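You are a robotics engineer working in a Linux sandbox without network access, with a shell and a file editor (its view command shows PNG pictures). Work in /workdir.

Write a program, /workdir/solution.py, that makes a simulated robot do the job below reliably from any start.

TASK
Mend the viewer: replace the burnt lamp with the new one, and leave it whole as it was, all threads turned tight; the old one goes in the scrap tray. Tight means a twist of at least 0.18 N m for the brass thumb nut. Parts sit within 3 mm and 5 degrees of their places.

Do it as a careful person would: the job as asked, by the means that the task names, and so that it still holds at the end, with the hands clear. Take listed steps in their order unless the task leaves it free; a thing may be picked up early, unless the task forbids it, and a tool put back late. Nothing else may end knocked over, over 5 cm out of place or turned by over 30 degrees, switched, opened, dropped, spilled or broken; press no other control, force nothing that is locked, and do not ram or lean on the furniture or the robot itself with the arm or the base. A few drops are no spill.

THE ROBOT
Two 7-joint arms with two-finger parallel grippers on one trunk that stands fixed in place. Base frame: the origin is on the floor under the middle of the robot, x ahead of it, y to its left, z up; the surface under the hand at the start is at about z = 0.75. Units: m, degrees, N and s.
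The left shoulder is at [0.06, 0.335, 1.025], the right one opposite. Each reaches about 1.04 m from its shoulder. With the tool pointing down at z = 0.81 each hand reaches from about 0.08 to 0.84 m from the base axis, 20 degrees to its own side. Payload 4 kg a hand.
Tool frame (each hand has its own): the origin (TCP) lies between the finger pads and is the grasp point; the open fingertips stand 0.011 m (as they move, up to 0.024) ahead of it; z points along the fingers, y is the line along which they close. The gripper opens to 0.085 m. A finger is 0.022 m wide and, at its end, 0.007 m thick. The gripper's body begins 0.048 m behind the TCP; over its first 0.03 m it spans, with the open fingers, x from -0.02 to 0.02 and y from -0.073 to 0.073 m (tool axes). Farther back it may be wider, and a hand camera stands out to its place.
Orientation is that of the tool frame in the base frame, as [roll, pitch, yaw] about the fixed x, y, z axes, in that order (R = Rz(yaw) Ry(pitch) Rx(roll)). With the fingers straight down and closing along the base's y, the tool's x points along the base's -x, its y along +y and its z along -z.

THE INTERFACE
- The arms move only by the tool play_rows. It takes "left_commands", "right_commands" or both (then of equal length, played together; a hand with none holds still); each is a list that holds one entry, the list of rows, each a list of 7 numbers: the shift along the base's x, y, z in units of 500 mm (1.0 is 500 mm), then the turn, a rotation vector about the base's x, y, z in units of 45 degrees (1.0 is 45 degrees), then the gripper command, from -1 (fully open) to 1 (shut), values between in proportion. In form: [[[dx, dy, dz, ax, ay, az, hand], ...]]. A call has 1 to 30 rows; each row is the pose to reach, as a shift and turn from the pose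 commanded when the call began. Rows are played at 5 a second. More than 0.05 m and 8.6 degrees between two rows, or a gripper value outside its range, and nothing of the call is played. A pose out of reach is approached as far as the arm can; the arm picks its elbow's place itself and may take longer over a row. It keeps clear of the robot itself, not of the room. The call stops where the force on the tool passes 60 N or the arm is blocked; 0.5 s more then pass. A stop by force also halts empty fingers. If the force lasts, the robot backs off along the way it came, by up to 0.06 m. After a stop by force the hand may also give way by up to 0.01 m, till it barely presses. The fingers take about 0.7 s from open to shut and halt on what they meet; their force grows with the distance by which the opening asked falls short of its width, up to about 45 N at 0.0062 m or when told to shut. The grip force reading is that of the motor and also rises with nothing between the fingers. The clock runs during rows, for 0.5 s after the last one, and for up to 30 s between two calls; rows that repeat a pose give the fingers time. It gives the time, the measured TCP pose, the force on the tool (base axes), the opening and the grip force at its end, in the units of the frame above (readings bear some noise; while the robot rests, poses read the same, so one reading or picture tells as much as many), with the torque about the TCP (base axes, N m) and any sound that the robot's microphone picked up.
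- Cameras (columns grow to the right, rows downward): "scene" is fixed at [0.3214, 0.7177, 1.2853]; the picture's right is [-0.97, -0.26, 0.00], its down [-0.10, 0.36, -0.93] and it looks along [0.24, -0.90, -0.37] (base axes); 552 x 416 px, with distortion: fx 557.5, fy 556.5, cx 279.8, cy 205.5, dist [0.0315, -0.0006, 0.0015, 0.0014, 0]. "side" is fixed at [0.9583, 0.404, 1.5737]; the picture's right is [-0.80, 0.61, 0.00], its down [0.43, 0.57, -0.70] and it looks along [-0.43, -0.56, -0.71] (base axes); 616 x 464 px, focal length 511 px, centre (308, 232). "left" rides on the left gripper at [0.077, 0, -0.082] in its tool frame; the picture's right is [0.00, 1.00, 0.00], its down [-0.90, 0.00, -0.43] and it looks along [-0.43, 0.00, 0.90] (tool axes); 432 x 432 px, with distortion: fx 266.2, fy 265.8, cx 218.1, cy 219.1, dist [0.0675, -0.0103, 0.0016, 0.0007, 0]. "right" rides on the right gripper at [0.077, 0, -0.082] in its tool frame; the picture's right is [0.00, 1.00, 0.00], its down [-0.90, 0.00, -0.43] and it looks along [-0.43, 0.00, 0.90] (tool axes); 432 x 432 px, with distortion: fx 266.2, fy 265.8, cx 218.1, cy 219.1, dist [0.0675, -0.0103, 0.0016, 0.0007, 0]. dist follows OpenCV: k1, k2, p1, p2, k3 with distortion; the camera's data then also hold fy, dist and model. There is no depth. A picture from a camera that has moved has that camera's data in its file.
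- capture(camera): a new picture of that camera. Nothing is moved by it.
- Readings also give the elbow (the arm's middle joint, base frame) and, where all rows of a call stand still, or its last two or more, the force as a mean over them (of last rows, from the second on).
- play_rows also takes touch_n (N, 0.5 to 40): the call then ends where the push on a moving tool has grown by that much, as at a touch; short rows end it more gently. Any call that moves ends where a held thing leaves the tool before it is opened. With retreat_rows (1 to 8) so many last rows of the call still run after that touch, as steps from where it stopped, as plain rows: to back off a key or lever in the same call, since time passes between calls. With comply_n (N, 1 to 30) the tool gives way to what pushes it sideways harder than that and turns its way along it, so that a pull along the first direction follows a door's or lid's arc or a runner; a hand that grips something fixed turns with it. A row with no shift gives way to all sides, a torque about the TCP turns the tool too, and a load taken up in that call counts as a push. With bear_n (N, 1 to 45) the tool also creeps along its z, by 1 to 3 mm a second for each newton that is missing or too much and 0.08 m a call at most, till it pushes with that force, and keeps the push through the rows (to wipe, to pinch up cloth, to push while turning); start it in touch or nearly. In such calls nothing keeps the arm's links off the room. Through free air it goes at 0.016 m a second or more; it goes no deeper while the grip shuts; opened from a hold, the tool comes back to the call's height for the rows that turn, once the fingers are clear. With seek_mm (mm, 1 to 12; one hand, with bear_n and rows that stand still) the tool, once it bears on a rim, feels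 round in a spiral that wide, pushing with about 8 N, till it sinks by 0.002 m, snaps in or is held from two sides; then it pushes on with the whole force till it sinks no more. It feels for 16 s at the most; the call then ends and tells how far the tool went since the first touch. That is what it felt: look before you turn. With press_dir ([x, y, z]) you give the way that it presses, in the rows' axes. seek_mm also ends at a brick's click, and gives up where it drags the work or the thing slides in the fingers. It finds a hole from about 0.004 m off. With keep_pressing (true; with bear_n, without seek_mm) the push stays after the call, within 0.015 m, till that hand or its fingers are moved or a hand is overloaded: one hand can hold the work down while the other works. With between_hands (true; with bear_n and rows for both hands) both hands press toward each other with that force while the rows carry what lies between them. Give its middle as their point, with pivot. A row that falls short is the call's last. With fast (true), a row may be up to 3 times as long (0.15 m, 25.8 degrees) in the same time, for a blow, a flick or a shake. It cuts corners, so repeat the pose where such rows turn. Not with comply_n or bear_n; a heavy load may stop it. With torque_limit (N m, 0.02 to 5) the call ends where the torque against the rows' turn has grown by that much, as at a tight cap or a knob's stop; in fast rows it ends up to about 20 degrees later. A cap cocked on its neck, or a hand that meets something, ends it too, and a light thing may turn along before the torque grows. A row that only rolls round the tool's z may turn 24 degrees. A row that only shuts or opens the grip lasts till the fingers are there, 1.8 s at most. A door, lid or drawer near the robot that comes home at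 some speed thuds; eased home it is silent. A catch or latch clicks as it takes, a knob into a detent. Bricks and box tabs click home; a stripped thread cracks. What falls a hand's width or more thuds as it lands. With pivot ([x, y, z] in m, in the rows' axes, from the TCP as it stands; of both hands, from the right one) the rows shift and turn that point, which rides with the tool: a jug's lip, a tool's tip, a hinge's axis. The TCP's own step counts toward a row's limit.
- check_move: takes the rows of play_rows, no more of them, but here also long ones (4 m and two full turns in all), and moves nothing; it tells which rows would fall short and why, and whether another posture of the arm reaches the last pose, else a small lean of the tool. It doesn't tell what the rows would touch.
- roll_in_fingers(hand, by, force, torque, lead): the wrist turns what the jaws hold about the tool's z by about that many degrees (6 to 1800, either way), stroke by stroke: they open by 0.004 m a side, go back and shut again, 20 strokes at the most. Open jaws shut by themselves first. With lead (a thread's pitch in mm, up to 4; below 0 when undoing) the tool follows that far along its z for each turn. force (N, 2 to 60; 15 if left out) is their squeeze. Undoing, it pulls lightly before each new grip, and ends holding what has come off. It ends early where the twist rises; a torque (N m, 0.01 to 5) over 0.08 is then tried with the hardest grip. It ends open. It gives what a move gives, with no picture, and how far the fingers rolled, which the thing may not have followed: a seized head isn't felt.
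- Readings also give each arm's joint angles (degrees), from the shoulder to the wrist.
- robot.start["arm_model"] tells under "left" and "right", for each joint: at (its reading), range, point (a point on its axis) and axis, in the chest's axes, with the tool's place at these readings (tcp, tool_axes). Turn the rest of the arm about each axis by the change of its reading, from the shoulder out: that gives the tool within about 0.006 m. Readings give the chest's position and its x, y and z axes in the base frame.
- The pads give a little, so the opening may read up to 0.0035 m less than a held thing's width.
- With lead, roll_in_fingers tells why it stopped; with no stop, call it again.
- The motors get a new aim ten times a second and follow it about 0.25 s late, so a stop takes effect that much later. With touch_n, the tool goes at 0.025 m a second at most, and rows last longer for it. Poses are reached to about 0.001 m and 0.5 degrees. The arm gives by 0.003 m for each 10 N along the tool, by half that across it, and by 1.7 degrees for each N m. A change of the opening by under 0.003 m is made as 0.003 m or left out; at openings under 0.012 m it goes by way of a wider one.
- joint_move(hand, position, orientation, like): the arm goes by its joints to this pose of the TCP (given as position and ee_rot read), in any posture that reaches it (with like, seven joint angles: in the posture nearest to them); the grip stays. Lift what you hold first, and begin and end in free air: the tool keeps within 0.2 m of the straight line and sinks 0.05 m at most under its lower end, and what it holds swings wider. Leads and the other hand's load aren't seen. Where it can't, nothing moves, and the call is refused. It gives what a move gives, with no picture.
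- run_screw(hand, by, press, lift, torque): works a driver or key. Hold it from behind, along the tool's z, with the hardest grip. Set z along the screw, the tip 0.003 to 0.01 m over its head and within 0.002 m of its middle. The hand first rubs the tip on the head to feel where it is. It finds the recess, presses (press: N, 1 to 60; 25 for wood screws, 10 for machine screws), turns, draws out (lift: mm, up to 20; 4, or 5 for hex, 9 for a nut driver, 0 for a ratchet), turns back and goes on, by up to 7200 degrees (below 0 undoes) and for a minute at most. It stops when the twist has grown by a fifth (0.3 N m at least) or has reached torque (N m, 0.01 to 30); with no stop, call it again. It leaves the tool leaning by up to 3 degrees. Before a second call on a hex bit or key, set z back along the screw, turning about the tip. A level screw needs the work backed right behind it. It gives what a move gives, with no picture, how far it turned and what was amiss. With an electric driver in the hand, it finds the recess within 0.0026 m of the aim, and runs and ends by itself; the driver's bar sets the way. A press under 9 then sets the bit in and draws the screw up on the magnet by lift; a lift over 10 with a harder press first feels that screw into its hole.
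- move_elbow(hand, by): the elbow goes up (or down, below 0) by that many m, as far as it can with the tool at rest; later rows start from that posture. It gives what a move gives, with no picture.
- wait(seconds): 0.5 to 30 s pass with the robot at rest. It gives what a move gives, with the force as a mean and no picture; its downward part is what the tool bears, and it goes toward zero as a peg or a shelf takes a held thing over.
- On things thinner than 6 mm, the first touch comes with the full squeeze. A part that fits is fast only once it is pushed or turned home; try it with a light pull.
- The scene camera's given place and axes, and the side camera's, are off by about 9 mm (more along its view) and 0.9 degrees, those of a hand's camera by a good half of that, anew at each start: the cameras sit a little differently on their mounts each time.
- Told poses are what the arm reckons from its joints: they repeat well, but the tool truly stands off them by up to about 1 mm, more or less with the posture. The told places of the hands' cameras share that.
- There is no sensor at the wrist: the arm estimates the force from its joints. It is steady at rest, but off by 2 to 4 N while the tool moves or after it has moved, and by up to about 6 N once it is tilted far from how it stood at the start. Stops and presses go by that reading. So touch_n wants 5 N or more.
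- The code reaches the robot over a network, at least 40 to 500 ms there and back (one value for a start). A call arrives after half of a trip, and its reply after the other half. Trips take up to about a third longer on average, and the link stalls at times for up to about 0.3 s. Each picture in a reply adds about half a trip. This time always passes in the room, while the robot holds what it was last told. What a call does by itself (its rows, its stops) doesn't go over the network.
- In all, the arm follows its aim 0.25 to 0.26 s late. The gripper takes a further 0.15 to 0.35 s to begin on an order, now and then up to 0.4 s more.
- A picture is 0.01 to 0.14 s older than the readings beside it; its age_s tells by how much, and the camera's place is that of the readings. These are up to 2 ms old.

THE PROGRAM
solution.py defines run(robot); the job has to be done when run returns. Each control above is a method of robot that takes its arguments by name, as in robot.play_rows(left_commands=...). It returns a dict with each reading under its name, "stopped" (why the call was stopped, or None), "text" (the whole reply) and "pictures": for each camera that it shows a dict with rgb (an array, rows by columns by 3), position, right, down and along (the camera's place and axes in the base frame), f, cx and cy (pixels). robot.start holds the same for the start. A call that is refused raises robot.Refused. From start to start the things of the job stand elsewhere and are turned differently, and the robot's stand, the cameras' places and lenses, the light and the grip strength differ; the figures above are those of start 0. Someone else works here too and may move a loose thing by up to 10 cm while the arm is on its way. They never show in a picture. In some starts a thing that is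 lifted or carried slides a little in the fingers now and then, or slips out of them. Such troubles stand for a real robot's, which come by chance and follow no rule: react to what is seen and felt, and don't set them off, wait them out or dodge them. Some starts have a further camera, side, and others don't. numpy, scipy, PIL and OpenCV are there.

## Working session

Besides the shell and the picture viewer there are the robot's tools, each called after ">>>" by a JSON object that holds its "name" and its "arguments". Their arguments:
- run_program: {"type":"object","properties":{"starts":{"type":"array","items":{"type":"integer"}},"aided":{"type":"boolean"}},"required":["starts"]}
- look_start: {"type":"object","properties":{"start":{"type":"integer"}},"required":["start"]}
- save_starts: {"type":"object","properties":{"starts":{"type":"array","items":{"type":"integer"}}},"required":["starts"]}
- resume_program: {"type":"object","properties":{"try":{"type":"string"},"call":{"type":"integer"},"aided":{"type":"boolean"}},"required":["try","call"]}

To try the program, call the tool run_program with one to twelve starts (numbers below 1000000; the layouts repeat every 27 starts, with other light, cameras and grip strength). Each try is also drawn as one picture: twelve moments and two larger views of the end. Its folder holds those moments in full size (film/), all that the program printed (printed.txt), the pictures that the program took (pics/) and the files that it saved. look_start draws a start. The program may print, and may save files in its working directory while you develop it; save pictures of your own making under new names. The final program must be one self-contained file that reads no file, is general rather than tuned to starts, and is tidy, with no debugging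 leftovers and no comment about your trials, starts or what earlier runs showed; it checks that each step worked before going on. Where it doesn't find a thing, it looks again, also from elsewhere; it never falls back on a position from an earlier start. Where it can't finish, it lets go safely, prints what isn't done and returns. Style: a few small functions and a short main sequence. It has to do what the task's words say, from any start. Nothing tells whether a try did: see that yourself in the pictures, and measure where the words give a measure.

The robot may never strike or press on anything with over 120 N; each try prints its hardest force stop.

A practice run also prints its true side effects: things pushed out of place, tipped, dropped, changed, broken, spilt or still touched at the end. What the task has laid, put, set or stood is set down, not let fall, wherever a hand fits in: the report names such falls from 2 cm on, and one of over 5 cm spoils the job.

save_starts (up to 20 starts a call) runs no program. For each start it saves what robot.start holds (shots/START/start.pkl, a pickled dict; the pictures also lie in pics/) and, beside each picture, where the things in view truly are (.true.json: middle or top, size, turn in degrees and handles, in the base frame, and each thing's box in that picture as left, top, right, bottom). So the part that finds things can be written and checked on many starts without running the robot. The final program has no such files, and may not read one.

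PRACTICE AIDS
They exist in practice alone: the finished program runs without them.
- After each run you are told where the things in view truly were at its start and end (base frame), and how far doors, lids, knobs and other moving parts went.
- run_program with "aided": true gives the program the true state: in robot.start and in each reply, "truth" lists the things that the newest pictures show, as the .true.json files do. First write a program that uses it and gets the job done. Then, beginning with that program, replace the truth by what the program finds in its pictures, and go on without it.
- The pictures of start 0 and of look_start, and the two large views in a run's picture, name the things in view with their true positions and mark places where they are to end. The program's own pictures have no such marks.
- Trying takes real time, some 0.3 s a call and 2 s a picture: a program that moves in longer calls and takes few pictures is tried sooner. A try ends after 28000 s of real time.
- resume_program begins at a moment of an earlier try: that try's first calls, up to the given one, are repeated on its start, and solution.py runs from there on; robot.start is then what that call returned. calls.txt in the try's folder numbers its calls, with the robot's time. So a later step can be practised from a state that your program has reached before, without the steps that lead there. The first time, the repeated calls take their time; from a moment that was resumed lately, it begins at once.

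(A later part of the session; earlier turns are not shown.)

```bash
cd /workdir; wc -l src/*.py; cat build.py; cat drop.py; cat src/a_base.py
```

```text
  244 src/a_base.py
  168 src/b_vision.py
  128 src/c_arm.py
  151 src/d_bench.py
  148 src/e_plan.py
  400 src/f_job.py
   40 src/z_dev.py
 1279 total
import glob,sys,re
src=''.join(open(f).read() for f in sorted(glob.glob('/workdir/src/[a-y]_*.py')))
if 'final' in sys.argv:
    src=''.join(l for l in src.splitlines(True) if not l.rstrip().endswith('#D'))
else:
    for a in sys.argv[1:]: src+=open(a).read()
    src+=open('/workdir/src/z_dev.py').read()
compile(src,'s','exec'); open('/workdir/solution.py','w').write(src); print(len(src.splitlines()),'lines')

# ---- development: injected drops
DROP={'rng':None,'seen':set(),'left':None,'held':None}
def inject(robot,name,kw):
    j=DEV.get('job')
    if name!='play_rows' or 'left_commands' not in kw or not j: return None
    if DROP['rng'] is None: DROP['rng']=np.random.default_rng(int(robot.start['pictures']['left']['rgb'].astype(int).sum())%100000)
    rng=DROP['rng']; part=j.held
    if part is None or part.seated: DROP['held']=None; return None
    if DROP['held'] is not part:
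        DROP['held']=part; key=(id(part),j.bench.has_arrived(j.bench.burnt_lamp,TRAY))
        DROP['left']=int(rng.integers(3,20)) if key not in DROP['seen'] and rng.random()<CHANCE else None; DROP['seen'].add(key)
    rows=kw['left_commands'][0]
    if DROP['left'] is None or len(kw)>1: return None
    if len(rows)<=DROP['left']: DROP['left']-=len(rows); return None
    n=DROP['left']; DROP['left']=None
    g=1-2*min(OPEN,j.arm.gap+0.006)/OPEN
    rows=rows[:max(0,n-2)]+[r[:6]+[g] for r in rows[max(0,n-2):n+2]]
    r=robot.play_rows(left_commands=[rows+[rows[-1]]]); r=dict(robot.play_rows(left_commands=[[[0,0,0,0,0,0,1]]]))
    note('INJECT',part.name,r['left_position'],r['left_finger_gap']); r['stopped']='injected'
    return r
CHANCE=0.4
"""Mend the viewer: take it apart, swap the lamp, build it up again and tighten the nuts.

The left arm does the work. Its hand camera finds the parts by fitting their known shapes to the
pictures, and a height map of the bench decides how the hand may stand and travel.
"""
from collections import namedtuple
from itertools import product

import cv2
import numpy as np
from scipy import ndimage
from scipy.optimize import least_squares
from scipy.spatial.transform import Rotation as Rot

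TABLE = 0.75
UP = np.array([0.0, 0.0, 1.0])
SHOULDER = np.array([0.06, 0.335, 1.025])
WRIST = np.array([0.0, 0.0, -0.3095])      # in the tool frame
PAD = np.array([0.0, 0.0, 0.012])          # where the pads bear, in the tool frame
RIGHT_HAND = np.array([0.24, -0.3, 1.2])   # where the other hand waits
REACH = 0.724                              # from the shoulder to the wrist
OPEN = 0.085
POST_X, POST_TOP, RING_TOP = 0.07, 0.141, 0.028    # in the viewer's frame
NUT_DOWN, NUT_UP, PITCH = 0.132, 0.139, 0.00125    # a nut's height when tight and at the thread's end
TRAY_FLOOR = 0.003
ASIDE, TRAY, SEAT, TIGHT = 'aside', 'into the tray', 'into its place', 'tight'


class Failed(Exception):
    """A step did not work, but may be tried again."""


class Hopeless(Exception):
    """The job can't be finished."""


# ---------------------------------------------------------------- geometry

def frame(position=(0, 0, 0), rot=Rot.identity()):
    pose = np.eye(4)
    pose[:3, :3], pose[:3, 3] = rot.as_matrix(), position
    return pose


def twist(six):
    return frame(six[:3], Rot.from_rotvec(six[3:]))


def carry(pose, points):
    return np.asarray(points) @ pose[:3, :3].T + pose[:3, 3]


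def spin(yaw):
    return Rot.from_euler('z', yaw, degrees=True)


def at(point, z):
    return np.array([point[0], point[1], z])


def heading(vector):
    return np.degrees(np.arctan2(vector[1], vector[0]))


def apart(a, b):
    return np.linalg.norm(np.subtract(a[:2], b[:2]))


def squared(rot):
    """The nearest turn that leaves one of a thing's own axes upright."""
    up = rot.inv().apply(UP)
    axis = np.sign(up) * (abs(up) == abs(up).max())
    return Rot.from_rotvec(np.cross(rot.apply(axis), UP)) * rot


def around(angles):
    return np.column_stack([np.cos(angles), np.sin(angles), 0 * angles])


class Solid:
    """An upright box (half sizes a, b) or cylinder (radius a) in a thing's own frame."""

    def __init__(self, colour, low, high, a, b=None, x=0.0, y=0.0, holes=(), wall=None):
        self.colour, self.wall = colour, wall or colour
        self.low, self.high, self.a, self.b, self.holes = low, high, a, b, holes
        self.middle = np.array([x, y, 0.0])
        if b:
            self.corners = np.array([[a, b, 0], [-a, b, 0], [-a, -b, 0], [a, -b, 0]])
        else:
            self.corners = a * around(np.arange(20) * np.pi / 10)
        self.sides = np.roll(self.corners, -1, axis=0) - self.corners
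        normals = np.cross(self.sides, UP) / np.linalg.norm(self.sides, axis=1)[:, None]
        self.normals = np.vstack([normals, UP, -UP])
        self.offsets = np.r_[np.sum(normals * (self.corners + self.middle), axis=1), high, -low]

    def hides(self, points, eye):
        """Which points the solid hides from the eye."""
        outside = points @ self.normals.T - self.offsets + 0.0003
        rate = (eye - points) @ self.normals.T
        crossing = -outside / np.where(abs(rate) < 1e-12, 1e-12, rate)
        enter = np.max(np.where(rate < 0, crossing, 0), axis=1)
        return enter < np.min(np.where(rate < 0, 1, crossing), axis=1)

    def rim(self, count):
        """Points round the outline, with its direction there."""
        if self.b:
            shares = (np.arange(count) + 0.5) / count
            points = self.corners[:, None] + shares[:, None] * self.sides[:, None]
            return points.reshape(-1, 3) + self.middle, np.repeat(self.sides, count, axis=0)
        ring = around(np.arange(3 * count) * 2 * np.pi / (3 * count))
        return self.a * ring + self.middle, np.cross(UP, ring)

    def edges(self, eye):
        """Points and directions of the edges and outlines that the eye may see."""
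        points, along = self.rim(10)
        long = np.linalg.norm(along, axis=1) > 0.01
        lines = [(points[long] + z * UP, along[long]) for z in (self.low, self.high)]
        ring = around(np.arange(24) * np.pi / 12)
        for x, radius, z in self.holes:
            lines.append((radius * ring + self.middle + (x, 0, z), np.cross(UP, ring)))
        feet = self.corners
        if not self.b:
            grazing = np.arccos(min(1, self.a / apart(eye, self.middle)))
            feet = self.a * around(np.radians(heading(eye - self.middle)) + np.array([-grazing, grazing]))
        for z in np.arange(self.low + 0.002, self.high, max(0.004, (self.high - self.low) / 10)):
            lines.append((feet + self.middle + z * UP, feet * 0 + UP))
        return [np.vstack(part) for part in zip(*lines)]

    def faces(self):
        """Points on the faces, with the colour that each should show."""
        outline = self.rim(5)[0]
        inner = np.vstack([self.middle + share * (outline - self.middle) for share in (0.65, 0.85)])
        for x, radius, _ in self.holes:
            inner = inner[np.linalg.norm(inner - self.middle - (x, 0, 0), axis=1) > radius + 0.001]
        levels = np.linspace(self.low, self.high, 4)[1:3]
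        return [(self.colour, np.vstack([inner + self.low * UP, inner + self.high * UP])),
                (self.wall, np.vstack([outline + z * UP for z in levels]))]


def bored(radius, *levels, xs=(0.0,)):
    return [(x, radius, z) for x in xs for z in levels]


# colour and size: the patch that a thing makes in a picture. tips: how far over it may lie.
# waist, width and room: where a part is gripped, how wide it is there, and how far under that the fingers may go.
Kind = namedtuple('Kind', 'solids colour size tips waist width room', defaults=(0, 0, 0))
ENDS = (-POST_X, POST_X)
KINDS = {
    'base': Kind([Solid('teal', 0, 0.022, 0.095, 0.045),
                  Solid('black', 0.022, RING_TOP, 0.022, holes=bored(0.016, RING_TOP)),
                  *(Solid(None, 0.022, POST_TOP, 0.004, x=x) for x in ENDS)], 'teal', 0.08, [0]),
    'tray': Kind([Solid('blue', 0, TRAY_FLOOR, 0.046, 0.036),
                  *(Solid(None, 0.037, 0.038, 0.056, 0.0002, y=y) for y in (-0.0575, 0.0575)),
                  *(Solid(None, 0.037, 0.038, 0.0002, 0.046, x=x) for x in (-0.0675, 0.0675))], 'blue', 0.05, [0]),
    'new lamp': Kind([Solid('pale', 0, 0.026, 0.015, wall='other')], 'other', 0.014, [0, 90], 0.015, 0.03, 0.006),
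    'burnt lamp': Kind([Solid('other', 0, 0.026, 0.015)], 'other', 0.014, [0, 90], 0.015, 0.03, 0.006),
    'diffuser': Kind([Solid('pale', 0, 0.036, 0.027, holes=bored(0.023, 0))],
                     'pale', 0.024, [0, 90, 180], 0.021, 0.054, 0.009),
    'plate': Kind([Solid('pale', 0, 0.012, 0.085, 0.025, holes=bored(0.016, 0, 0.012) + bored(0.005, 0, 0.012, xs=ENDS))],
                  'pale', 0.045, [0], 0.007, 0.05, 0.004),
    'sleeve': Kind([Solid('black', 0, 0.05, 0.01, holes=bored(0.005, 0, 0.05))],
                   'black', 0.014, [0, 90], 0.032, 0.02, 0.01),
    'bridge': Kind([Solid('teal', 0, 0.012, 0.085, 0.018, holes=bored(0.005, 0, 0.012, xs=ENDS)),
                    Solid('black', 0.012, 0.028, 0.014), Solid('black', 0.028, 0.062, 0.017, 0.017)],
                   'black', 0.02, [0, 90], 0.046, 0.034, 0.012),
    'nut': Kind([Solid(None, 0, 0.005, 0.009, holes=bored(0.004, 0)),
                 Solid('brass', 0.005, 0.015, 0.015, holes=bored(0.004, 0.015), wall='other')],
                'brass', 0.013, [0, 90, 180], 0.01, 0.03, 0.007),
}


def fingertip(gap):
    """How far the fingertips stand ahead of the TCP."""
    return np.sqrt(0.057 ** 2 - (gap / 2 - 0.005) ** 2) - 0.033


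def fingers(gap):
    tip, wide = fingertip(gap), 0.05 + 0.27 * gap
    solids = [Solid(None, -0.08, -0.048, 0.02, 0.04)]
    for side in (-1, 1):
        for low, high, a, inner, outer in ((tip - 0.04, tip, 0.011, gap / 2, gap / 2 + 0.008),
                                           (-0.05, tip - 0.026, 0.014, gap / 2 + 0.002, gap / 2 + 0.024),
                                           (-0.08, -0.03, 0.02, gap / 2 + 0.004, wide)):
            solids.append(Solid(None, low, high, a, (outer - inner) / 2, y=side * (outer + inner) / 2))
    return solids


HOUSING = [Solid(None, -0.12, -0.076, 0.02, 0.025, x=0.082), Solid(None, -0.12, -0.076, 0.015, 0.022, x=-0.042),
           Solid(None, -0.3, -0.08, 0.045), Solid(None, -0.12, -0.09, 0.02, 0.025, x=0.045)]


def hull(solids):
    """Points on the solids, close enough together to test them against the height map."""
    points = []
    for solid in solids:
        outline = solid.rim(2 + int(max(solid.a, solid.b or 0) / 0.005))[0]
        outline = np.vstack([outline, solid.corners + solid.middle, (outline + solid.middle) / 2])
        points += [outline + z * UP for z in np.linspace(solid.low, solid.high, 2 + int((solid.high - solid.low) / 0.03))]
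    return np.vstack(points)


class Thing:
    """Something on the bench. A part also knows its seat in the viewer's frame."""

    def __init__(self, name, seat=None, solids=None, pose=None):
        self.name, self.kind, self.pose = name, KINDS.get(name), pose
        self.solids = solids or self.kind.solids
        self.round = not self.solids[0].b
        self.seat = None if seat is None else frame(seat)
        self.seated, self.tight, self.lost = seat is not None, False, False

    @property
    def place(self):
        return self.pose[:3, 3]

    def waist(self, pose=None):
        return carry(self.pose if pose is None else pose, self.kind.waist * UP)

    def shift(self, pose):
        """How far any of its points lies from where it would in this pose."""
        return np.linalg.norm(carry(self.pose - pose, hull(self.solids)), axis=1).max()

    def mouth(self):
        """How far above its seat the part first meets its post or ring."""
        return (RING_TOP if self.round and not self.seat[0, 3] else POST_TOP) - self.seat[2, 3]

    def tilt(self):
        return np.degrees(np.arccos(np.clip(self.pose[2, 2], -1, 1)))

    def resting(self, place, rot, support=TABLE):
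        """Its pose when it lies on a level support, turned like this, with its middle over the place."""
        points = rot.apply(hull(self.solids))
        return frame(at(place - (points.max(axis=0) + points.min(axis=0)) / 2, support - points[:, 2].min()), rot)

    def turns(self):
        """The ways in which it may lie on a level support."""
        return [Rot.from_euler('xz', [tip, yaw], degrees=True) for tip in self.kind.tips
                for yaw in (range(0, 360, 15) if tip == 90 else [0] if self.round else range(0, 180, 10))]

    def hides(self, points, eye):
        back = np.linalg.inv(self.pose)
        points, eye = carry(back, points), carry(back, eye)
        return np.any([solid.hides(points, eye) for solid in self.solids], axis=0)
```

```bash
cd /workdir; cat src/b_vision.py src/c_arm.py
```

```text
# ---------------------------------------------------------------- seeing

def colour_masks(rgb):
    smooth = cv2.GaussianBlur(rgb.astype(np.float32) / 255, (0, 0), 1.0)
    hue, sat, val = cv2.split(cv2.cvtColor(smooth, cv2.COLOR_RGB2HSV))
    green = (abs(hue - 163) < 17) & (sat > 0.3)
    mat_hue, mat_val = np.median(np.append(hue[green], 163)), np.median(np.append(val[green], 0.4))
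    mat = (abs(hue - mat_hue) < 13) & (sat > 0.25)
    teal, blue = (abs(hue - mat_hue - 27) < 14) & (sat > 0.35), (abs(hue - 228) < 18) & (sat > 0.45)
    return {'mat': mat, 'teal': teal, 'blue': blue, 'other': ~(mat | teal | blue),
            'brass': (abs(hue - 45) < 17) & (sat > 0.45) & (val > 0.7 * mat_val),
            'pale': ((sat < 0.25) | (abs(hue - 50) < 20) & (val > 1.8 * mat_val)) & (val > mat_val),
            'black': (sat < 0.35) & (val < 1.1 * mat_val)}


def sample(image, pixels):
    grid = np.moveaxis(pixels, -1, 0)[::-1]
    return ndimage.map_coordinates(image, grid, order=1, output=np.float32)


class Picture:
    """A picture from the hand camera. The mount's error is shared by all pictures."""

    def __init__(self, shot, tool_pose, gap, mount):
        axes = np.column_stack([shot['right'], shot['down'], shot['along']])
        self.told, self.mount = frame(shot['position'], Rot.from_matrix(axes)), mount
        self.focal, self.centre = np.array([shot['f'], shot['fy']]), np.array([shot['cx'], shot['cy']])
        self.dist, self.size = np.array(shot['dist'], float), np.array(shot['rgb'].shape[1::-1])
        self.hand = Thing('hand', solids=fingers(gap), pose=tool_pose)
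        self.masks = {name: mask.astype(np.uint8) for name, mask in colour_masks(shot['rgb']).items()}
        self.tones = cv2.split(cv2.GaussianBlur(np.sqrt(shot['rgb'].astype(np.float32) / 255), (0, 0), 0.8))

    @property
    def camera(self):
        return self.told @ self.mount

    def project(self, points, camera=None):
        local = carry(np.linalg.inv(self.camera if camera is None else camera), points)
        x, y = np.moveaxis(np.clip(local[..., :2] / np.maximum(local[..., 2:], 1e-3), -1.2, 1.2), -1, 0)
        k1, k2, p1, p2 = self.dist[:4]
        r2 = x * x + y * y
        gain = 1 + r2 * (k1 + r2 * k2) + 2 * (p1 * y + p2 * x)
        return np.stack([x * gain + p2 * r2, y * gain + p1 * r2], axis=-1) * self.focal + self.centre

    def shows(self, points, things):
        pixels = self.project(points)
        seen = np.all((pixels > 3) & (pixels < self.size - 4), axis=1)
        for thing in [self.hand, *things]:
            seen &= ~thing.hides(points, self.camera[:3, 3])
        return seen

    def edges(self, group, others):
        """The group's visible edge points and the directions across them in the picture."""
        points, along = [], []
        for thing in group:
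            for solid in thing.solids:
                spots, ways = solid.edges(carry(np.linalg.inv(thing.pose), self.camera[:3, 3]))
                points.append(carry(thing.pose, spots))
                along.append(ways @ thing.pose[:3, :3].T)
        points, along = np.vstack(points), np.vstack(along)
        seen = self.shows(points, group + others)
        step = self.project(points[seen] + 1e-4 * along[seen]) - self.project(points[seen])
        return points[seen], step[:, ::-1] * (1, -1) / (np.linalg.norm(step, axis=1)[:, None] + 1e-12)

    def faces(self, group, others):
        """The group's visible face points, by colour."""
        found = {}
        for thing in group:
            for colour, spots in (face for solid in thing.solids for face in solid.faces() if face[0]):
                found.setdefault(colour, []).append(carry(thing.pose, spots))
        found = {colour: np.vstack(spots) for colour, spots in found.items()}
        return {colour: spots[self.shows(spots, group + others)] for colour, spots in found.items()}

    def contrast(self, pixels, across):
        """How sharply the colour changes across these pixels."""
        return np.sqrt(sum((sample(tone, pixels + across) - sample(tone, pixels - across)) ** 2
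                           for tone in self.tones))

    def nearest_edges(self, pixels, across, span):
        """The edge pixel that best matches each pixel, and how clear it is (0 to 1)."""
        steps = np.arange(-span - 1, span + 1.1, 0.5)
        profile = self.contrast(pixels[:, None] + steps[:, None] * across[:, None], across[:, None] * 0.75)
        before, middle, after = profile[:, :-2], profile[:, 1:-1], profile[:, 2:]
        clear = np.where((middle >= before) & (middle > after), middle ** 2 / (middle ** 2 + 0.03 ** 2), 0)
        best = np.arange(len(pixels)), np.argmax(clear * np.exp(-0.5 * (steps[1:-1] / span) ** 2), axis=1)
        bend = np.minimum(before[best] - 2 * middle[best] + after[best], -1e-9)
        shift = steps[1:-1][best[1]] + np.clip(0.25 * (before[best] - after[best]) / bend, -0.5, 0.5)
        return pixels + shift[:, None] * across, clear[best]


def refine(pictures, group, others, slack, axes=None, spans=(5, 3, 2), mount_slack=0):
    """Move the group (and the camera's mount) till its edges match the pictures.

    slack gives the likely error of the shift and the turn, in the given axes or the base's.
    """
    axes = frame(group[0].place) if axes is None else axes
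    back, slack = np.linalg.inv(axes), np.r_[slack, np.zeros(6) + mount_slack]
    free = np.flatnonzero(slack)
    starts, mounted = [thing.pose for thing in group], pictures[0].mount.copy()
    motion, guess = np.eye(4), np.zeros(len(free))

    def moved(values):
        full = np.zeros(12)
        full[free] = values * slack[free]
        return axes @ twist(full[:6]) @ back, mounted @ twist(full[6:])

    def misfit(values):
        body, mount = moved(values)
        return np.concatenate([0.5 * values] + [
            clear * np.sum((picture.project(carry(body, points), picture.told @ mount) - found) * across, axis=1)
            for picture, points, across, found, clear in matches])

    for span in spans:
        matches = []
        for picture in pictures:
            points, across = picture.edges(group, others)
            matches.append((picture, carry(np.linalg.inv(motion), points), across,
                            *picture.nearest_edges(picture.project(points), across, span)))
        guess = least_squares(misfit, guess, loss='cauchy', f_scale=0.3 * span, max_nfev=12).x
        motion, pictures[0].mount[:] = moved(guess)
        for thing, start in zip(group, starts):
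            thing.pose = motion @ start
    return agreement(pictures, group, others)


def agreement(pictures, group, others):
    """The share of the group's edges that the pictures show, times the share of its colours."""
    edges, colours = [], []
    for picture in pictures:
        points, across = picture.edges(group, others)
        pixels = picture.project(points)
        found, clear = picture.nearest_edges(pixels, across, 1.5)
        edges.append(clear * np.exp(-0.5 * np.sum((found - pixels) ** 2, axis=1) / 1.5 ** 2))
        colours += [sample(picture.masks[colour], picture.project(spots))
                    for colour, spots in picture.faces(group, others).items()]
    edges, colours = np.concatenate(edges), np.concatenate(colours)
    return edges.sum() / (len(edges) + 3) * colours.sum() / (len(colours) + 1)


def sweep(pictures, group, others, radius, step):
    """Slide the group on the level to where its edges and colours match best."""
    steps = np.arange(-radius, radius + 1e-6, step)
    shifts = np.array(list(product(steps, steps, [0])))[:, None]
    edges, colours = [], []
    for picture in pictures:
        points, across = picture.edges(group, others)
        few = slice(None, None, 1 + len(points) // 80)
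        change = picture.contrast(picture.project(points[few] + shifts), across[few] * 2)
        edges.append(change / (change + 0.08))
        colours += [sample(picture.masks[colour], picture.project(spots[::1 + len(spots) // 40] + shifts))
                    for colour, spots in picture.faces(group, others).items()]
    edges, colours = np.hstack(edges), np.hstack(colours)
    scores = edges.sum(axis=1) / (edges.shape[1] + 3) * colours.sum(axis=1) / (colours.shape[1] + 1)
    for thing in group:
        thing.pose = frame(shifts[np.argmax(scores), 0]) @ thing.pose
    return scores.max()


def stands_out(pictures, thing):
    """The share of the thing's surroundings in the pictures that is of another colour than itself."""
    same = [np.zeros(1)]
    for picture in pictures:
        outline = cv2.convexHull(picture.project(carry(thing.pose, hull(thing.solids))).astype(np.int32))
        patch = picture.masks[thing.kind.colour]
        inner = cv2.dilate(cv2.fillConvexPoly(0 * patch, outline, 1), np.ones((7, 7)))
        same.append(patch[cv2.dilate(inner, np.ones((11, 11))) > inner])
    return 1 - np.concatenate(same).mean()

# ---------------------------------------------------------------- moving

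def tool_turn(yaw, lean):
    """Fingers down; a positive lean takes the wrist away from the camera's side."""
    return Rot.from_euler('yz', [180 + lean, yaw], degrees=True)


def wound(yaw, point):
    """The same yaw within the wrist's one turn, whose middle has the camera on the far side."""
    bearing = heading(point - SHOULDER)
    return bearing + (yaw - bearing) % 360


def off_middle(yaw, point):
    return abs(yaw - heading(point - SHOULDER) - 180)


def tool_pose(point, yaw, lean, tip):
    """The tool's pose that puts tip at the point, and its tilt toward the shoulder for lack of reach."""
    axis = np.cross(point - SHOULDER, UP)
    axis, turn, tilt = axis / np.linalg.norm(axis), tool_turn(yaw, lean), 0.0
    for _ in range(8):
        rot = Rot.from_rotvec(axis * tilt) * turn
        short = np.linalg.norm(point + rot.apply(WRIST - tip) - SHOULDER) - REACH
        if short < 1e-5:
            break
        tilt += short / 0.36
    return frame(point - rot.apply(tip), rot), np.degrees(tilt)


def turn_between(a, b):
    return Rot.from_matrix(b[:3, :3] @ a[:3, :3].T).as_rotvec(degrees=True)


class Arm:
    """The left arm, steered by a point of the tool (tip), a yaw, a lean and an opening."""

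    def __init__(self, robot):
        self.robot, self.tip, self.lean, self.opening = robot, PAD, 0.0, OPEN
        self.least_gap, self.target, self.snags = 0.0, None, []
        self.read(robot.start)
        self.follow()

    def read(self, reply):
        self.pose = frame(reply['left_position'], Rot.from_euler('xyz', reply['left_ee_rot'], degrees=True))
        self.gap, self.wrist = reply['left_finger_gap'], reply['left_joint angles'][6]

    def follow(self):
        """Take the measured pose as the commanded one, as the robot does after a stop."""
        self.aim, self.point = self.pose, carry(self.pose, self.tip)
        about = heading(self.point - SHOULDER) - self.wrist
        self.yaw = about + (heading(self.pose[:3, 1]) - 90 - about) % 360

    def state(self):
        return {'point': self.point, 'yaw': self.yaw, 'lean': self.lean, 'opening': self.opening}

    def steer_by(self, tip):
        self.tip, self.point = tip, carry(self.aim, tip)

    def leg(self, start, step=0.035, turn=8.0, **goal):
        """Evenly spaced states from start to the goal, none farther apart than a row allows."""
        end = {**start, **goal}
        count = 1 + int(max(np.linalg.norm(end['point'] - start['point']) / step, abs(end['yaw'] - start['yaw']) / turn) - 1e-6)
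        while True:
            states = [{key: start[key] + (end[key] - start[key]) * k / count for key in start} for k in range(count + 1)]
            poses = [tool_pose(state['point'], state['yaw'], state['lean'], self.tip)[0] for state in states]
            if all(np.linalg.norm(turn_between(a, b)) < turn + 0.05 and np.linalg.norm((b - a)[:3, 3]) < 0.045
                   for a, b in zip(poses, poses[1:])):
                return [({**state, 'opening': end['opening']}, pose) for state, pose in zip(states[1:], poses[1:])]
            count += 1 + count // 10

    def play(self, legs, **options):
        """Play the legs one after the other. False if the robot stopped short."""
        state, path = self.state(), []
        if not np.allclose(self.aim, tool_pose(self.point, self.yaw, self.lean, self.tip)[0], atol=0.004):
            legs = [{}, *legs]
        for leg in legs:
            path += self.leg(state, **leg)
            state, self.target = path[-1]
        for first in range(0, len(path), 30):
            part, rows, turned = path[first:first + 30], [], np.zeros(3)
            for state, pose in part:
                short = turn_between(self.aim, pose)
                long = short * (1 - 360 / (np.linalg.norm(short) + 1e-9))
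                turned = min(short, long, key=lambda way: np.linalg.norm(way - turned))
                grip = np.clip(1 - 2 * state['opening'] / OPEN, -1, 1)
                rows.append(np.r_[(pose - self.aim)[:3, 3] / 0.5, turned / 45, grip].tolist())
            reply = self.robot.play_rows(left_commands=[rows], **options)
            self.read(reply)
            self.aim = pose
            self.point, self.yaw, self.lean, self.opening = state.values()
            note_move(self, reply, legs, options)  #D
            short = bool(reply['stopped']) or 'out of reach' in reply['text']
            if short:
                self.lean = min(part, key=lambda row: np.linalg.norm(row[1] - self.pose))[0]['lean']
                self.follow()
            if self.gap < self.least_gap:
                raise Failed('the part slipped out of the fingers')
            if short:
                return False
        return True

    def move(self, *legs):
        if not self.play(legs):
            raise Failed('the arm was stopped')

    def go(self, **goal):
        self.move(goal)

    def lower(self, point, step=0.005, touch=10, within=0.002):
        """Go down to the point, stopping at a touch. True if it got there, or nearly."""
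        return self.play([{'point': point, 'step': step}], touch_n=touch) or self.height() < point[2] + within

    def height(self):
        return carry(self.pose, self.tip)[2]


def park_right_arm(robot):
    """Draw the right arm back, with its elbow up so that it doesn't swing out to the side."""
    try:
        reading = robot.move_elbow(hand='right', by=0.1)
    except robot.Refused:
        reading = robot.start
    note('elbow', robot.start['right_elbow'], reading['right_elbow'], reading['text'][-200:] if reading is not robot.start else 'refused')  #D
    shift = (RIGHT_HAND - reading['right_position']) / 0.5
    shares = np.linspace(0, 1, 7 + int(np.linalg.norm(shift) / 0.08))[1:]
    robot.play_rows(right_commands=[[np.r_[shift * share, 0, 0, -0.9 * share, -1].tolist() for share in shares]])
```

```bash
cd /workdir; cat src/d_bench.py
```

```text
# ---------------------------------------------------------------- the bench

CELL, CORNER, CELLS = 0.0025, np.array([0.0, -0.65]), (480, 520)
GRID = np.stack([*(CORNER[:, None, None] + CELL * np.indices(CELLS)), np.full(CELLS, TABLE)], axis=-1)
LEVEL = (0.004, 0.004, 0, 0, 0, 0.04)
LOOSE = (0.004, 0.004, 0.002, 0.08, 0.08, 0.08)
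SURE, GOOD = 0.3, 0.48    # how well a thing must fit where it is expected, and where it is sought


def cells(points):
    index = np.clip((points[..., :2] - CORNER) / CELL + 0.5, 0, np.subtract(CELLS, 1)).astype(int)
    return index[..., 0], index[..., 1]


def grown(heights, margin):
    width = 2 * int(round(margin / CELL)) + 1
    return cv2.dilate(heights, cv2.getStructuringElement(cv2.MORPH_ELLIPSE, (width, width)))


def tops(things):
    """How high the things reach in each cell; 0 where there is none."""
    heights = np.zeros(CELLS, np.float32)
    for thing in things:
        for solid in thing.solids:
            corners = carry(thing.pose, np.vstack([solid.corners + solid.middle + z * UP for z in (solid.low, solid.high)]))
            outline = cv2.convexHull(np.column_stack(cells(corners)[::-1]).astype(np.int32))
            heights = np.maximum(heights, cv2.fillConvexPoly(0 * heights, outline, float(corners[:, 2].max())))
    return heights


def headroom(points, heights):
    return np.min(points[:, 2] - heights[cells(points)])


class Bench:
    """What is known of the things on the table and of the free mat between them."""

    def __init__(self):
        self.base, self.tray, self.new_lamp = Thing('base'), Thing('tray'), Thing('new lamp', (0, 0, 0.022))
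        self.burnt_lamp, self.diffuser = Thing('burnt lamp', (0, 0, 0.022)), Thing('diffuser', (0, 0, 0.022))
        self.plate, self.bridge = Thing('plate', (0, 0, 0.058)), Thing('bridge', (0, 0, 0.12))
        self.sleeves = [Thing('sleeve', (x, 0, 0.07)) for x in ENDS]
        self.nuts = [Thing('nut', (x, 0, NUT_DOWN)) for x in ENDS]
        self.parts = [self.new_lamp, self.burnt_lamp, self.diffuser, self.plate, *self.sleeves, self.bridge, *self.nuts]
        self.new_lamp.seated = False
        self.mount, self.free = np.eye(4), np.zeros(CELLS, bool)

    def things(self, *without):
        return [thing for thing in (self.base, self.tray, *self.parts) if thing.pose is not None and thing not in without]

    def scene(self, thing):
        """What moves together with the thing, and the rest."""
        viewer = [self.base] + [part for part in self.parts if part.seated]
        group = viewer if thing in viewer else [thing]
        return group, [other for other in self.things(*group) if not other.lost]

    def put(self, thing, pose):
        thing.pose = pose
        for part in self.parts:
            if part.seated:
                part.pose = self.base.pose @ part.seat

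    def goal_pose(self, part, goal):
        return self.base.pose @ part.seat if goal == SEAT else self.tray.pose @ frame(TRAY_FLOOR * UP)

    def has_arrived(self, part, goal):
        if goal == TIGHT:
            return part.seated and part.tight
        if goal == SEAT:
            return part.seated and (part.name != 'nut' or part.seat[2, 3] < NUT_DOWN + 0.0025)
        if goal == TRAY:
            return np.all(abs(carry(np.linalg.inv(self.tray.pose), part.waist())) < (0.045, 0.035, 0.03))
        clear = not part.seated and headroom(carry(part.pose, hull(part.solids)), grown(self.heights(part), 0.015)) > -0.004
        return clear and part.tilt() < 6 and part.place[2] < TABLE + 0.005

    def note_free(self, pictures):
        """Mark as free what these pictures show of the mat, and the ground under known things."""
        for picture in pictures:
            mat = cv2.morphologyEx(picture.masks['mat'], cv2.MORPH_OPEN, np.ones((9, 9)))
            self.free |= sample(mat, picture.project(GRID)) > 0.9
        regions = ndimage.label(self.free | (grown(tops(self.things()), 0.02) > 0))[0]
        self.free = regions == 1 + np.argmax(np.bincount(regions.ravel())[1:])

    def heights(self, *without):
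        """The height map. Whatever is not free counts as a slope that rises from its outline."""
        inside = cv2.distanceTransform(np.uint8(~self.free), cv2.DIST_L2, 3) * CELL
        return np.maximum(TABLE + np.minimum(1.7 * inside, 0.2), tops(self.things(*without)))

    def calibrate(self, close, far):
        """Find the error of the camera's mount from pictures of the viewer that were taken all round."""
        (viewer, _), pose, seen = self.scene(self.base), self.base.pose, []
        for picture in close:
            self.put(self.base, pose)
            sweep([picture], viewer, [], 0.022, 0.002)
            refine([picture], viewer, [], (0.004, 0.004, 0.008, 0, 0, 0.03))
            seen.append(self.base.place - pose[:3, 3])
        effects = np.vstack([np.hstack([np.eye(3)[:, :2], -picture.camera[:3, :3]]) for picture in close])
        shifts = np.linalg.lstsq(effects, np.concatenate(seen), rcond=None)[0]
        self.mount[:] = self.mount @ frame(shifts[2:])
        self.put(self.base, frame(at(shifts, 0)) @ pose)
        return refine(close + far, viewer, [], LEVEL, spans=(5, 3, 2, 2), mount_slack=[0.005] * 3 + [0.008] * 3)

    def patches(self, pictures, thing):
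        """Places where the pictures show a patch of the thing's colour and size that is no known part."""
        group, others = self.scene(thing)
        grid = GRID[::2, ::2].copy()
        grid[..., 2] = np.maximum(TABLE, cv2.medianBlur(tops(others)[::2, ::2].copy(), 5)) + thing.kind.size
        points, size, strength = grid.reshape(-1, 3), thing.kind.size / (2 * CELL), 0
        for picture in pictures:
            patch = sample(picture.masks[thing.kind.colour], picture.project(points))
            patch[patch > 0] *= picture.shows(points[patch > 0], [other for other in others if other is not self.tray])
            patch = patch.reshape(grid.shape[:2])
            strength = np.maximum(strength, ndimage.gaussian_filter(patch, 0.6 * size) - ndimage.gaussian_filter(patch, 1.6 * size))
        loose = [other for other in others if other.seat is not None and not other.seated]
        strength *= (grown(tops(loose), 0.005)[::2, ::2] == 0) & (abs(grid[..., 0] - 0.54) < 0.34) & (abs(grid[..., 1]) < 0.5)
        strength *= np.linalg.norm((grid - RIGHT_HAND)[..., :2], axis=-1) > 0.17
        peaks = (strength == ndimage.maximum_filter(strength, 1 + int(3 * size))) & (strength > 0.08)
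        return grid[peaks][np.argsort(-strength[peaks])[:6]] - thing.kind.size * UP

    def guesses(self, pictures, thing, places):
        """For each place the pose in which the thing fits best there, the likeliest first."""
        (group, others), size, found = self.scene(thing), thing.kind.size, []
        for place in places:
            tried = []
            for support in {TABLE, place[2] if thing.seat is not None else TABLE}:
                for rot in thing.turns():
                    self.put(thing, thing.resting(place, rot, support))
                    tried.append((sweep(pictures, group, others, 0.004 + size, 0.0012 + 0.07 * size), thing.pose))
            fitted = []
            for _, pose in sorted(tried, key=lambda pair: -pair[0])[:3]:
                self.put(thing, pose)
                fit = refine(pictures, group, others, LEVEL, spans=(6, 4, 2))
                fitted.append((fit * stands_out(pictures, thing), thing.pose))
            found.append(max(fitted, key=lambda pair: pair[0]))
        return sorted(found, key=lambda pair: -pair[0])

    def try_seat(self, pictures, part, rival):
        """Take a part as seated if it fits there about as well as anywhere else. Gives that fit, or 0."""
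        pose, fits = part.pose, []
        for z in np.arange(NUT_DOWN, NUT_UP + 1e-6, 0.001) if part.name == 'nut' else [part.seat[2, 3]]:
            part.pose = self.base.pose @ frame(at(part.seat[:3, 3], z))
            fits.append((refine(pictures, *self.scene(part), (0.0005, 0.0005, 0, 0, 0, 0), spans=(2,)), z))
        fit, z = max(fits)
        part.pose = pose
        if fit < max(SURE, 0.9 * rival):
            return 0
        part.seat[2, 3], part.seated = z + 1e-6, True
        self.put(self.base, self.base.pose)
        return fit
```

```bash
cd /workdir; cat src/e_plan.py
```

```text
# ---------------------------------------------------------------- planning

SLACK = 0.014    # how much wider than a part the fingers open
NO_WAY = 50


class Grip(namedtuple('Grip', 'tip cant side')):
    """How a part sits in the fingers: its waist in the tool frame, the lean at which it
    stands upright, and its yaw less the hand's."""

    def pose(self, part):
        return frame(self.tip, tool_turn(0, self.cant).inv() * spin(self.side)) @ frame(-part.kind.waist * UP)

    def lean(self):
        """The lean for setting it down: upright if the hand can, else on its side."""
        return self.cant if abs(self.cant) < 56 else self.cant - 90 * np.sign(self.cant)


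class Imprint:
    """The edges of a part as the camera saw them when it had just been gripped."""

    def __init__(self, picture, part, grip, others):
        points, across = picture.edges([part], others)
        pixels = picture.project(points)
        found, clear = picture.nearest_edges(pixels, across, 3)
        keep = clear > 0.6
        self.part, self.grip, self.points = part, grip, carry(np.linalg.inv(part.pose), points[keep])
        self.across, self.offsets, self.down = across[keep], (found - pixels)[keep], -picture.hand.pose[2, :3]
        self.strength = np.clip(picture.contrast(found[keep], self.across), 0.03, 0.15)

    def grip_in(self, picture):
        """The grip that explains where these edges are now: the part may have sunk or tipped."""
        tip, cant, side = self.grip
        slides = np.array(list(product([0, *np.arange(0.0015, 0.015, 0.0005)], np.arange(-16, 17, 2))))
        grips = [Grip(tip + sunk * self.down, cant + tipped, side) for sunk, tipped in slides]
        points = np.array([carry(picture.hand.pose @ grip.pose(self.part), self.points) for grip in grips])
        shown = np.minimum(1, picture.contrast(picture.project(points) + self.offsets, self.across) / self.strength)
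        scores = shown.sum(axis=1) / (len(self.points) + 1) - abs(slides) @ (4, 0.012) - 0.05 * slides.any(axis=1)
        note('hold', self.part.name, len(self.points), 'zero %.2f best %.2f' % (scores[8], scores.max()), slides[np.argmax(scores)] * (1000, 1))  #D
        return grips[np.argmax(scores)]


def cant_of(part, tool):
    up = part.pose[:3, 2] @ tool[:3, :3]
    return np.degrees(np.arctan2(up[0], -up[2]))


def pad_point(part, lean):
    """Where the pads meet the part's waist, so that their lowest corner keeps to its room."""
    room = part.kind.room if part.tilt() < 45 else min(0.012, part.waist()[2] - carry(part.pose, hull(part.solids))[:, 2].min() - 0.0025)
    sin, cos = np.sin(np.radians(lean)), np.cos(np.radians(lean))
    inset = 0.011 * min(1, room / (0.011 * abs(sin) + 0.003 * cos))
    return np.array([np.sign(sin) * (inset - 0.011), 0, fingertip(part.kind.width) - (room - inset * abs(sin)) / cos])


def yaws_at(point, yaws=None):
    if yaws is None:
        return heading(point - SHOULDER) + np.arange(30, 331, 15)
    return [wound(yaw, point) for yaw in yaws]


def grip_yaws(part):
    """The hand's yaws in which the pads close squarely on the part."""
    if part.round and not 10 < part.tilt() < 170:
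        return yaws_at(part.waist())
    quarters = (0, 180) if part.name != 'bridge' else (90, 270) if part.tilt() > 45 else (0, 90, 180, 270)
    return yaws_at(part.waist(), heading(part.pose[:3, 2 if part.round else 0]) + np.array(quarters))


def nut_lean(nut, seat):
    """The hand stands upright over a nut, unless it is too far away for that."""
    tilt = tool_pose(at(seat[:3, 3], TABLE + NUT_UP + nut.kind.waist), 0, 0, PAD)[1]
    return 0.0 if tilt < 3 else 1.75 * tilt


class Planner:
    """Chooses how the hand stands when it takes a part and when it sets it down."""

    def __init__(self, bench, part, arm):
        self.bench, self.part, self.arm = bench, part, arm
        self.hand = hull(fingers(part.kind.width + SLACK) + HOUSING)
        self.heights = bench.heights(part)
        self.maps = [grown(self.heights, margin) for margin in (0.0025, 0.0075, 0.015)]

    def cost(self, point, yaw, lean, tip, seated):
        """How awkward it is for the hand to stand so; NO_WAY or more where it can't."""
        pose = tool_pose(point, yaw, lean, tip)[0]
        points = carry(pose, self.hand)
        snags = sum(np.linalg.norm(carry(pose - snag, self.hand[::20]), axis=1).max() < 0.08 for snag in self.arm.snags)
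        tight = [headroom(points, heights) < 0.001 for heights in self.maps] + [off_middle(yaw, point) > 156]
        lifted = at(point, TABLE + POST_TOP + self.part.kind.waist) if seated and self.part.seat[0, 3] or not self.part.round else point
        tilt = tool_pose(lifted if seated else point + 0.02 * UP, yaw, lean, tip)[1]
        return (np.dot(tight, (NO_WAY, 3, 0.7, NO_WAY)) + 2 * snags + 0.4 * tilt ** 2 + abs(lean) / 15
                + (off_middle(yaw, point) / 140) ** 4 + abs(yaw - self.arm.yaw) / 500)

    def landing(self, grip, pose, seated=False):
        """The cost and the best yaw for setting the part down in this pose."""
        point = self.part.waist(pose)
        yaws = yaws_at(point, None if self.part.round else [heading(pose[:3, 0]) - grip.side])
        return min((self.cost(point, yaw, grip.lean(), grip.tip, seated), yaw) for yaw in yaws)

    def taking(self, goal):
        """The yaw, the lean and the grip for taking the part to this goal."""
        part, leans = self.part, (0, 10, -10, 20, -20, 30, -30, 45, -45)
        if part.name == 'nut' and (part.seated or goal == SEAT):
            leans = [nut_lean(part, self.bench.goal_pose(part, SEAT))]
        ways = []
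        for lean in leans:
            tip = pad_point(part, lean)
            for yaw in grip_yaws(part):
                side = heading(part.pose[:3, 0]) - yaw
                grip = Grip(tip, cant_of(part, frame(rot=tool_turn(yaw, lean))), side if part.round else 90 * round(side / 90))
                cost = self.cost(part.waist(), yaw, lean, tip, part.seated) + abs(grip.lean()) / 15 + 8 * (grip.lean() != grip.cant)
                ways.append((cost + NO_WAY * (abs(grip.lean()) > 56), yaw, lean, grip))
        best = (NO_WAY,)
        for cost, yaw, lean, grip in sorted(ways, key=lambda way: way[0]):
            if cost < best[0] and goal in (SEAT, TRAY):
                cost += self.landing(grip, self.bench.goal_pose(part, goal), goal == SEAT)[0]
            if cost < best[0]:
                best = cost, yaw, lean, grip
        note('plan', part.name, goal, best)  #D
        if best[0] >= NO_WAY:
            part.lost = True
            raise Failed(f'there is no room to take the {part.name}')
        return best[1:]

    def parking(self, grip, near):
        """A pose on the free mat for the held part, and the hand's yaw for it."""
        low, tall = (cv2.distanceTransform(np.uint8(self.heights < TABLE + z), cv2.DIST_L2, 3) * CELL for z in (0.001, 0.065))
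        spots = GRID[::6, ::6].reshape(-1, 3)
        spots = spots[(abs(np.linalg.norm((spots - SHOULDER)[:, :2], axis=1) - 0.51) < 0.17) & (low[cells(spots)] > 0.03)]
        ways, depth = [], -tool_turn(0, grip.lean()).apply(self.hand - grip.tip)[:, 2].min()
        for yaw in range(0, 360, 30):
            pose = self.part.resting(np.zeros(3), tool_turn(yaw, grip.lean()) * Rot.from_matrix(grip.pose(self.part)[:3, :3]))
            pose[2, 3] += max(0, TABLE + 0.0015 + depth - self.part.waist(pose)[2])
            under = cells(spots[:, None] + carry(pose, hull(self.part.solids))[::3])
            crowding = 100 * np.maximum(0, 0.055 - low[under].min(axis=1)) + 30 * np.maximum(0, 0.09 - tall[under].min(axis=1))
            costs = crowding + 20 * np.maximum(0, 0.38 - spots[:, 0]) + 6 * np.linalg.norm((spots - near)[:, :2], axis=1)
            for index in np.argsort(costs + NO_WAY * (low[under].min(axis=1) < 0.015))[:12]:
                there = frame(at(spots[index], 0)) @ pose
                point = self.part.waist(there)
                ways.append((costs[index] + self.cost(point, wound(yaw, point), grip.lean(), grip.tip, False), there, wound(yaw, point)))
        cost, pose, yaw = min(ways, key=lambda way: way[0], default=(NO_WAY, None, None))
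        if cost >= NO_WAY:
            raise Failed(f'there is no room to set down the {self.part.name}')
        return pose, yaw
```

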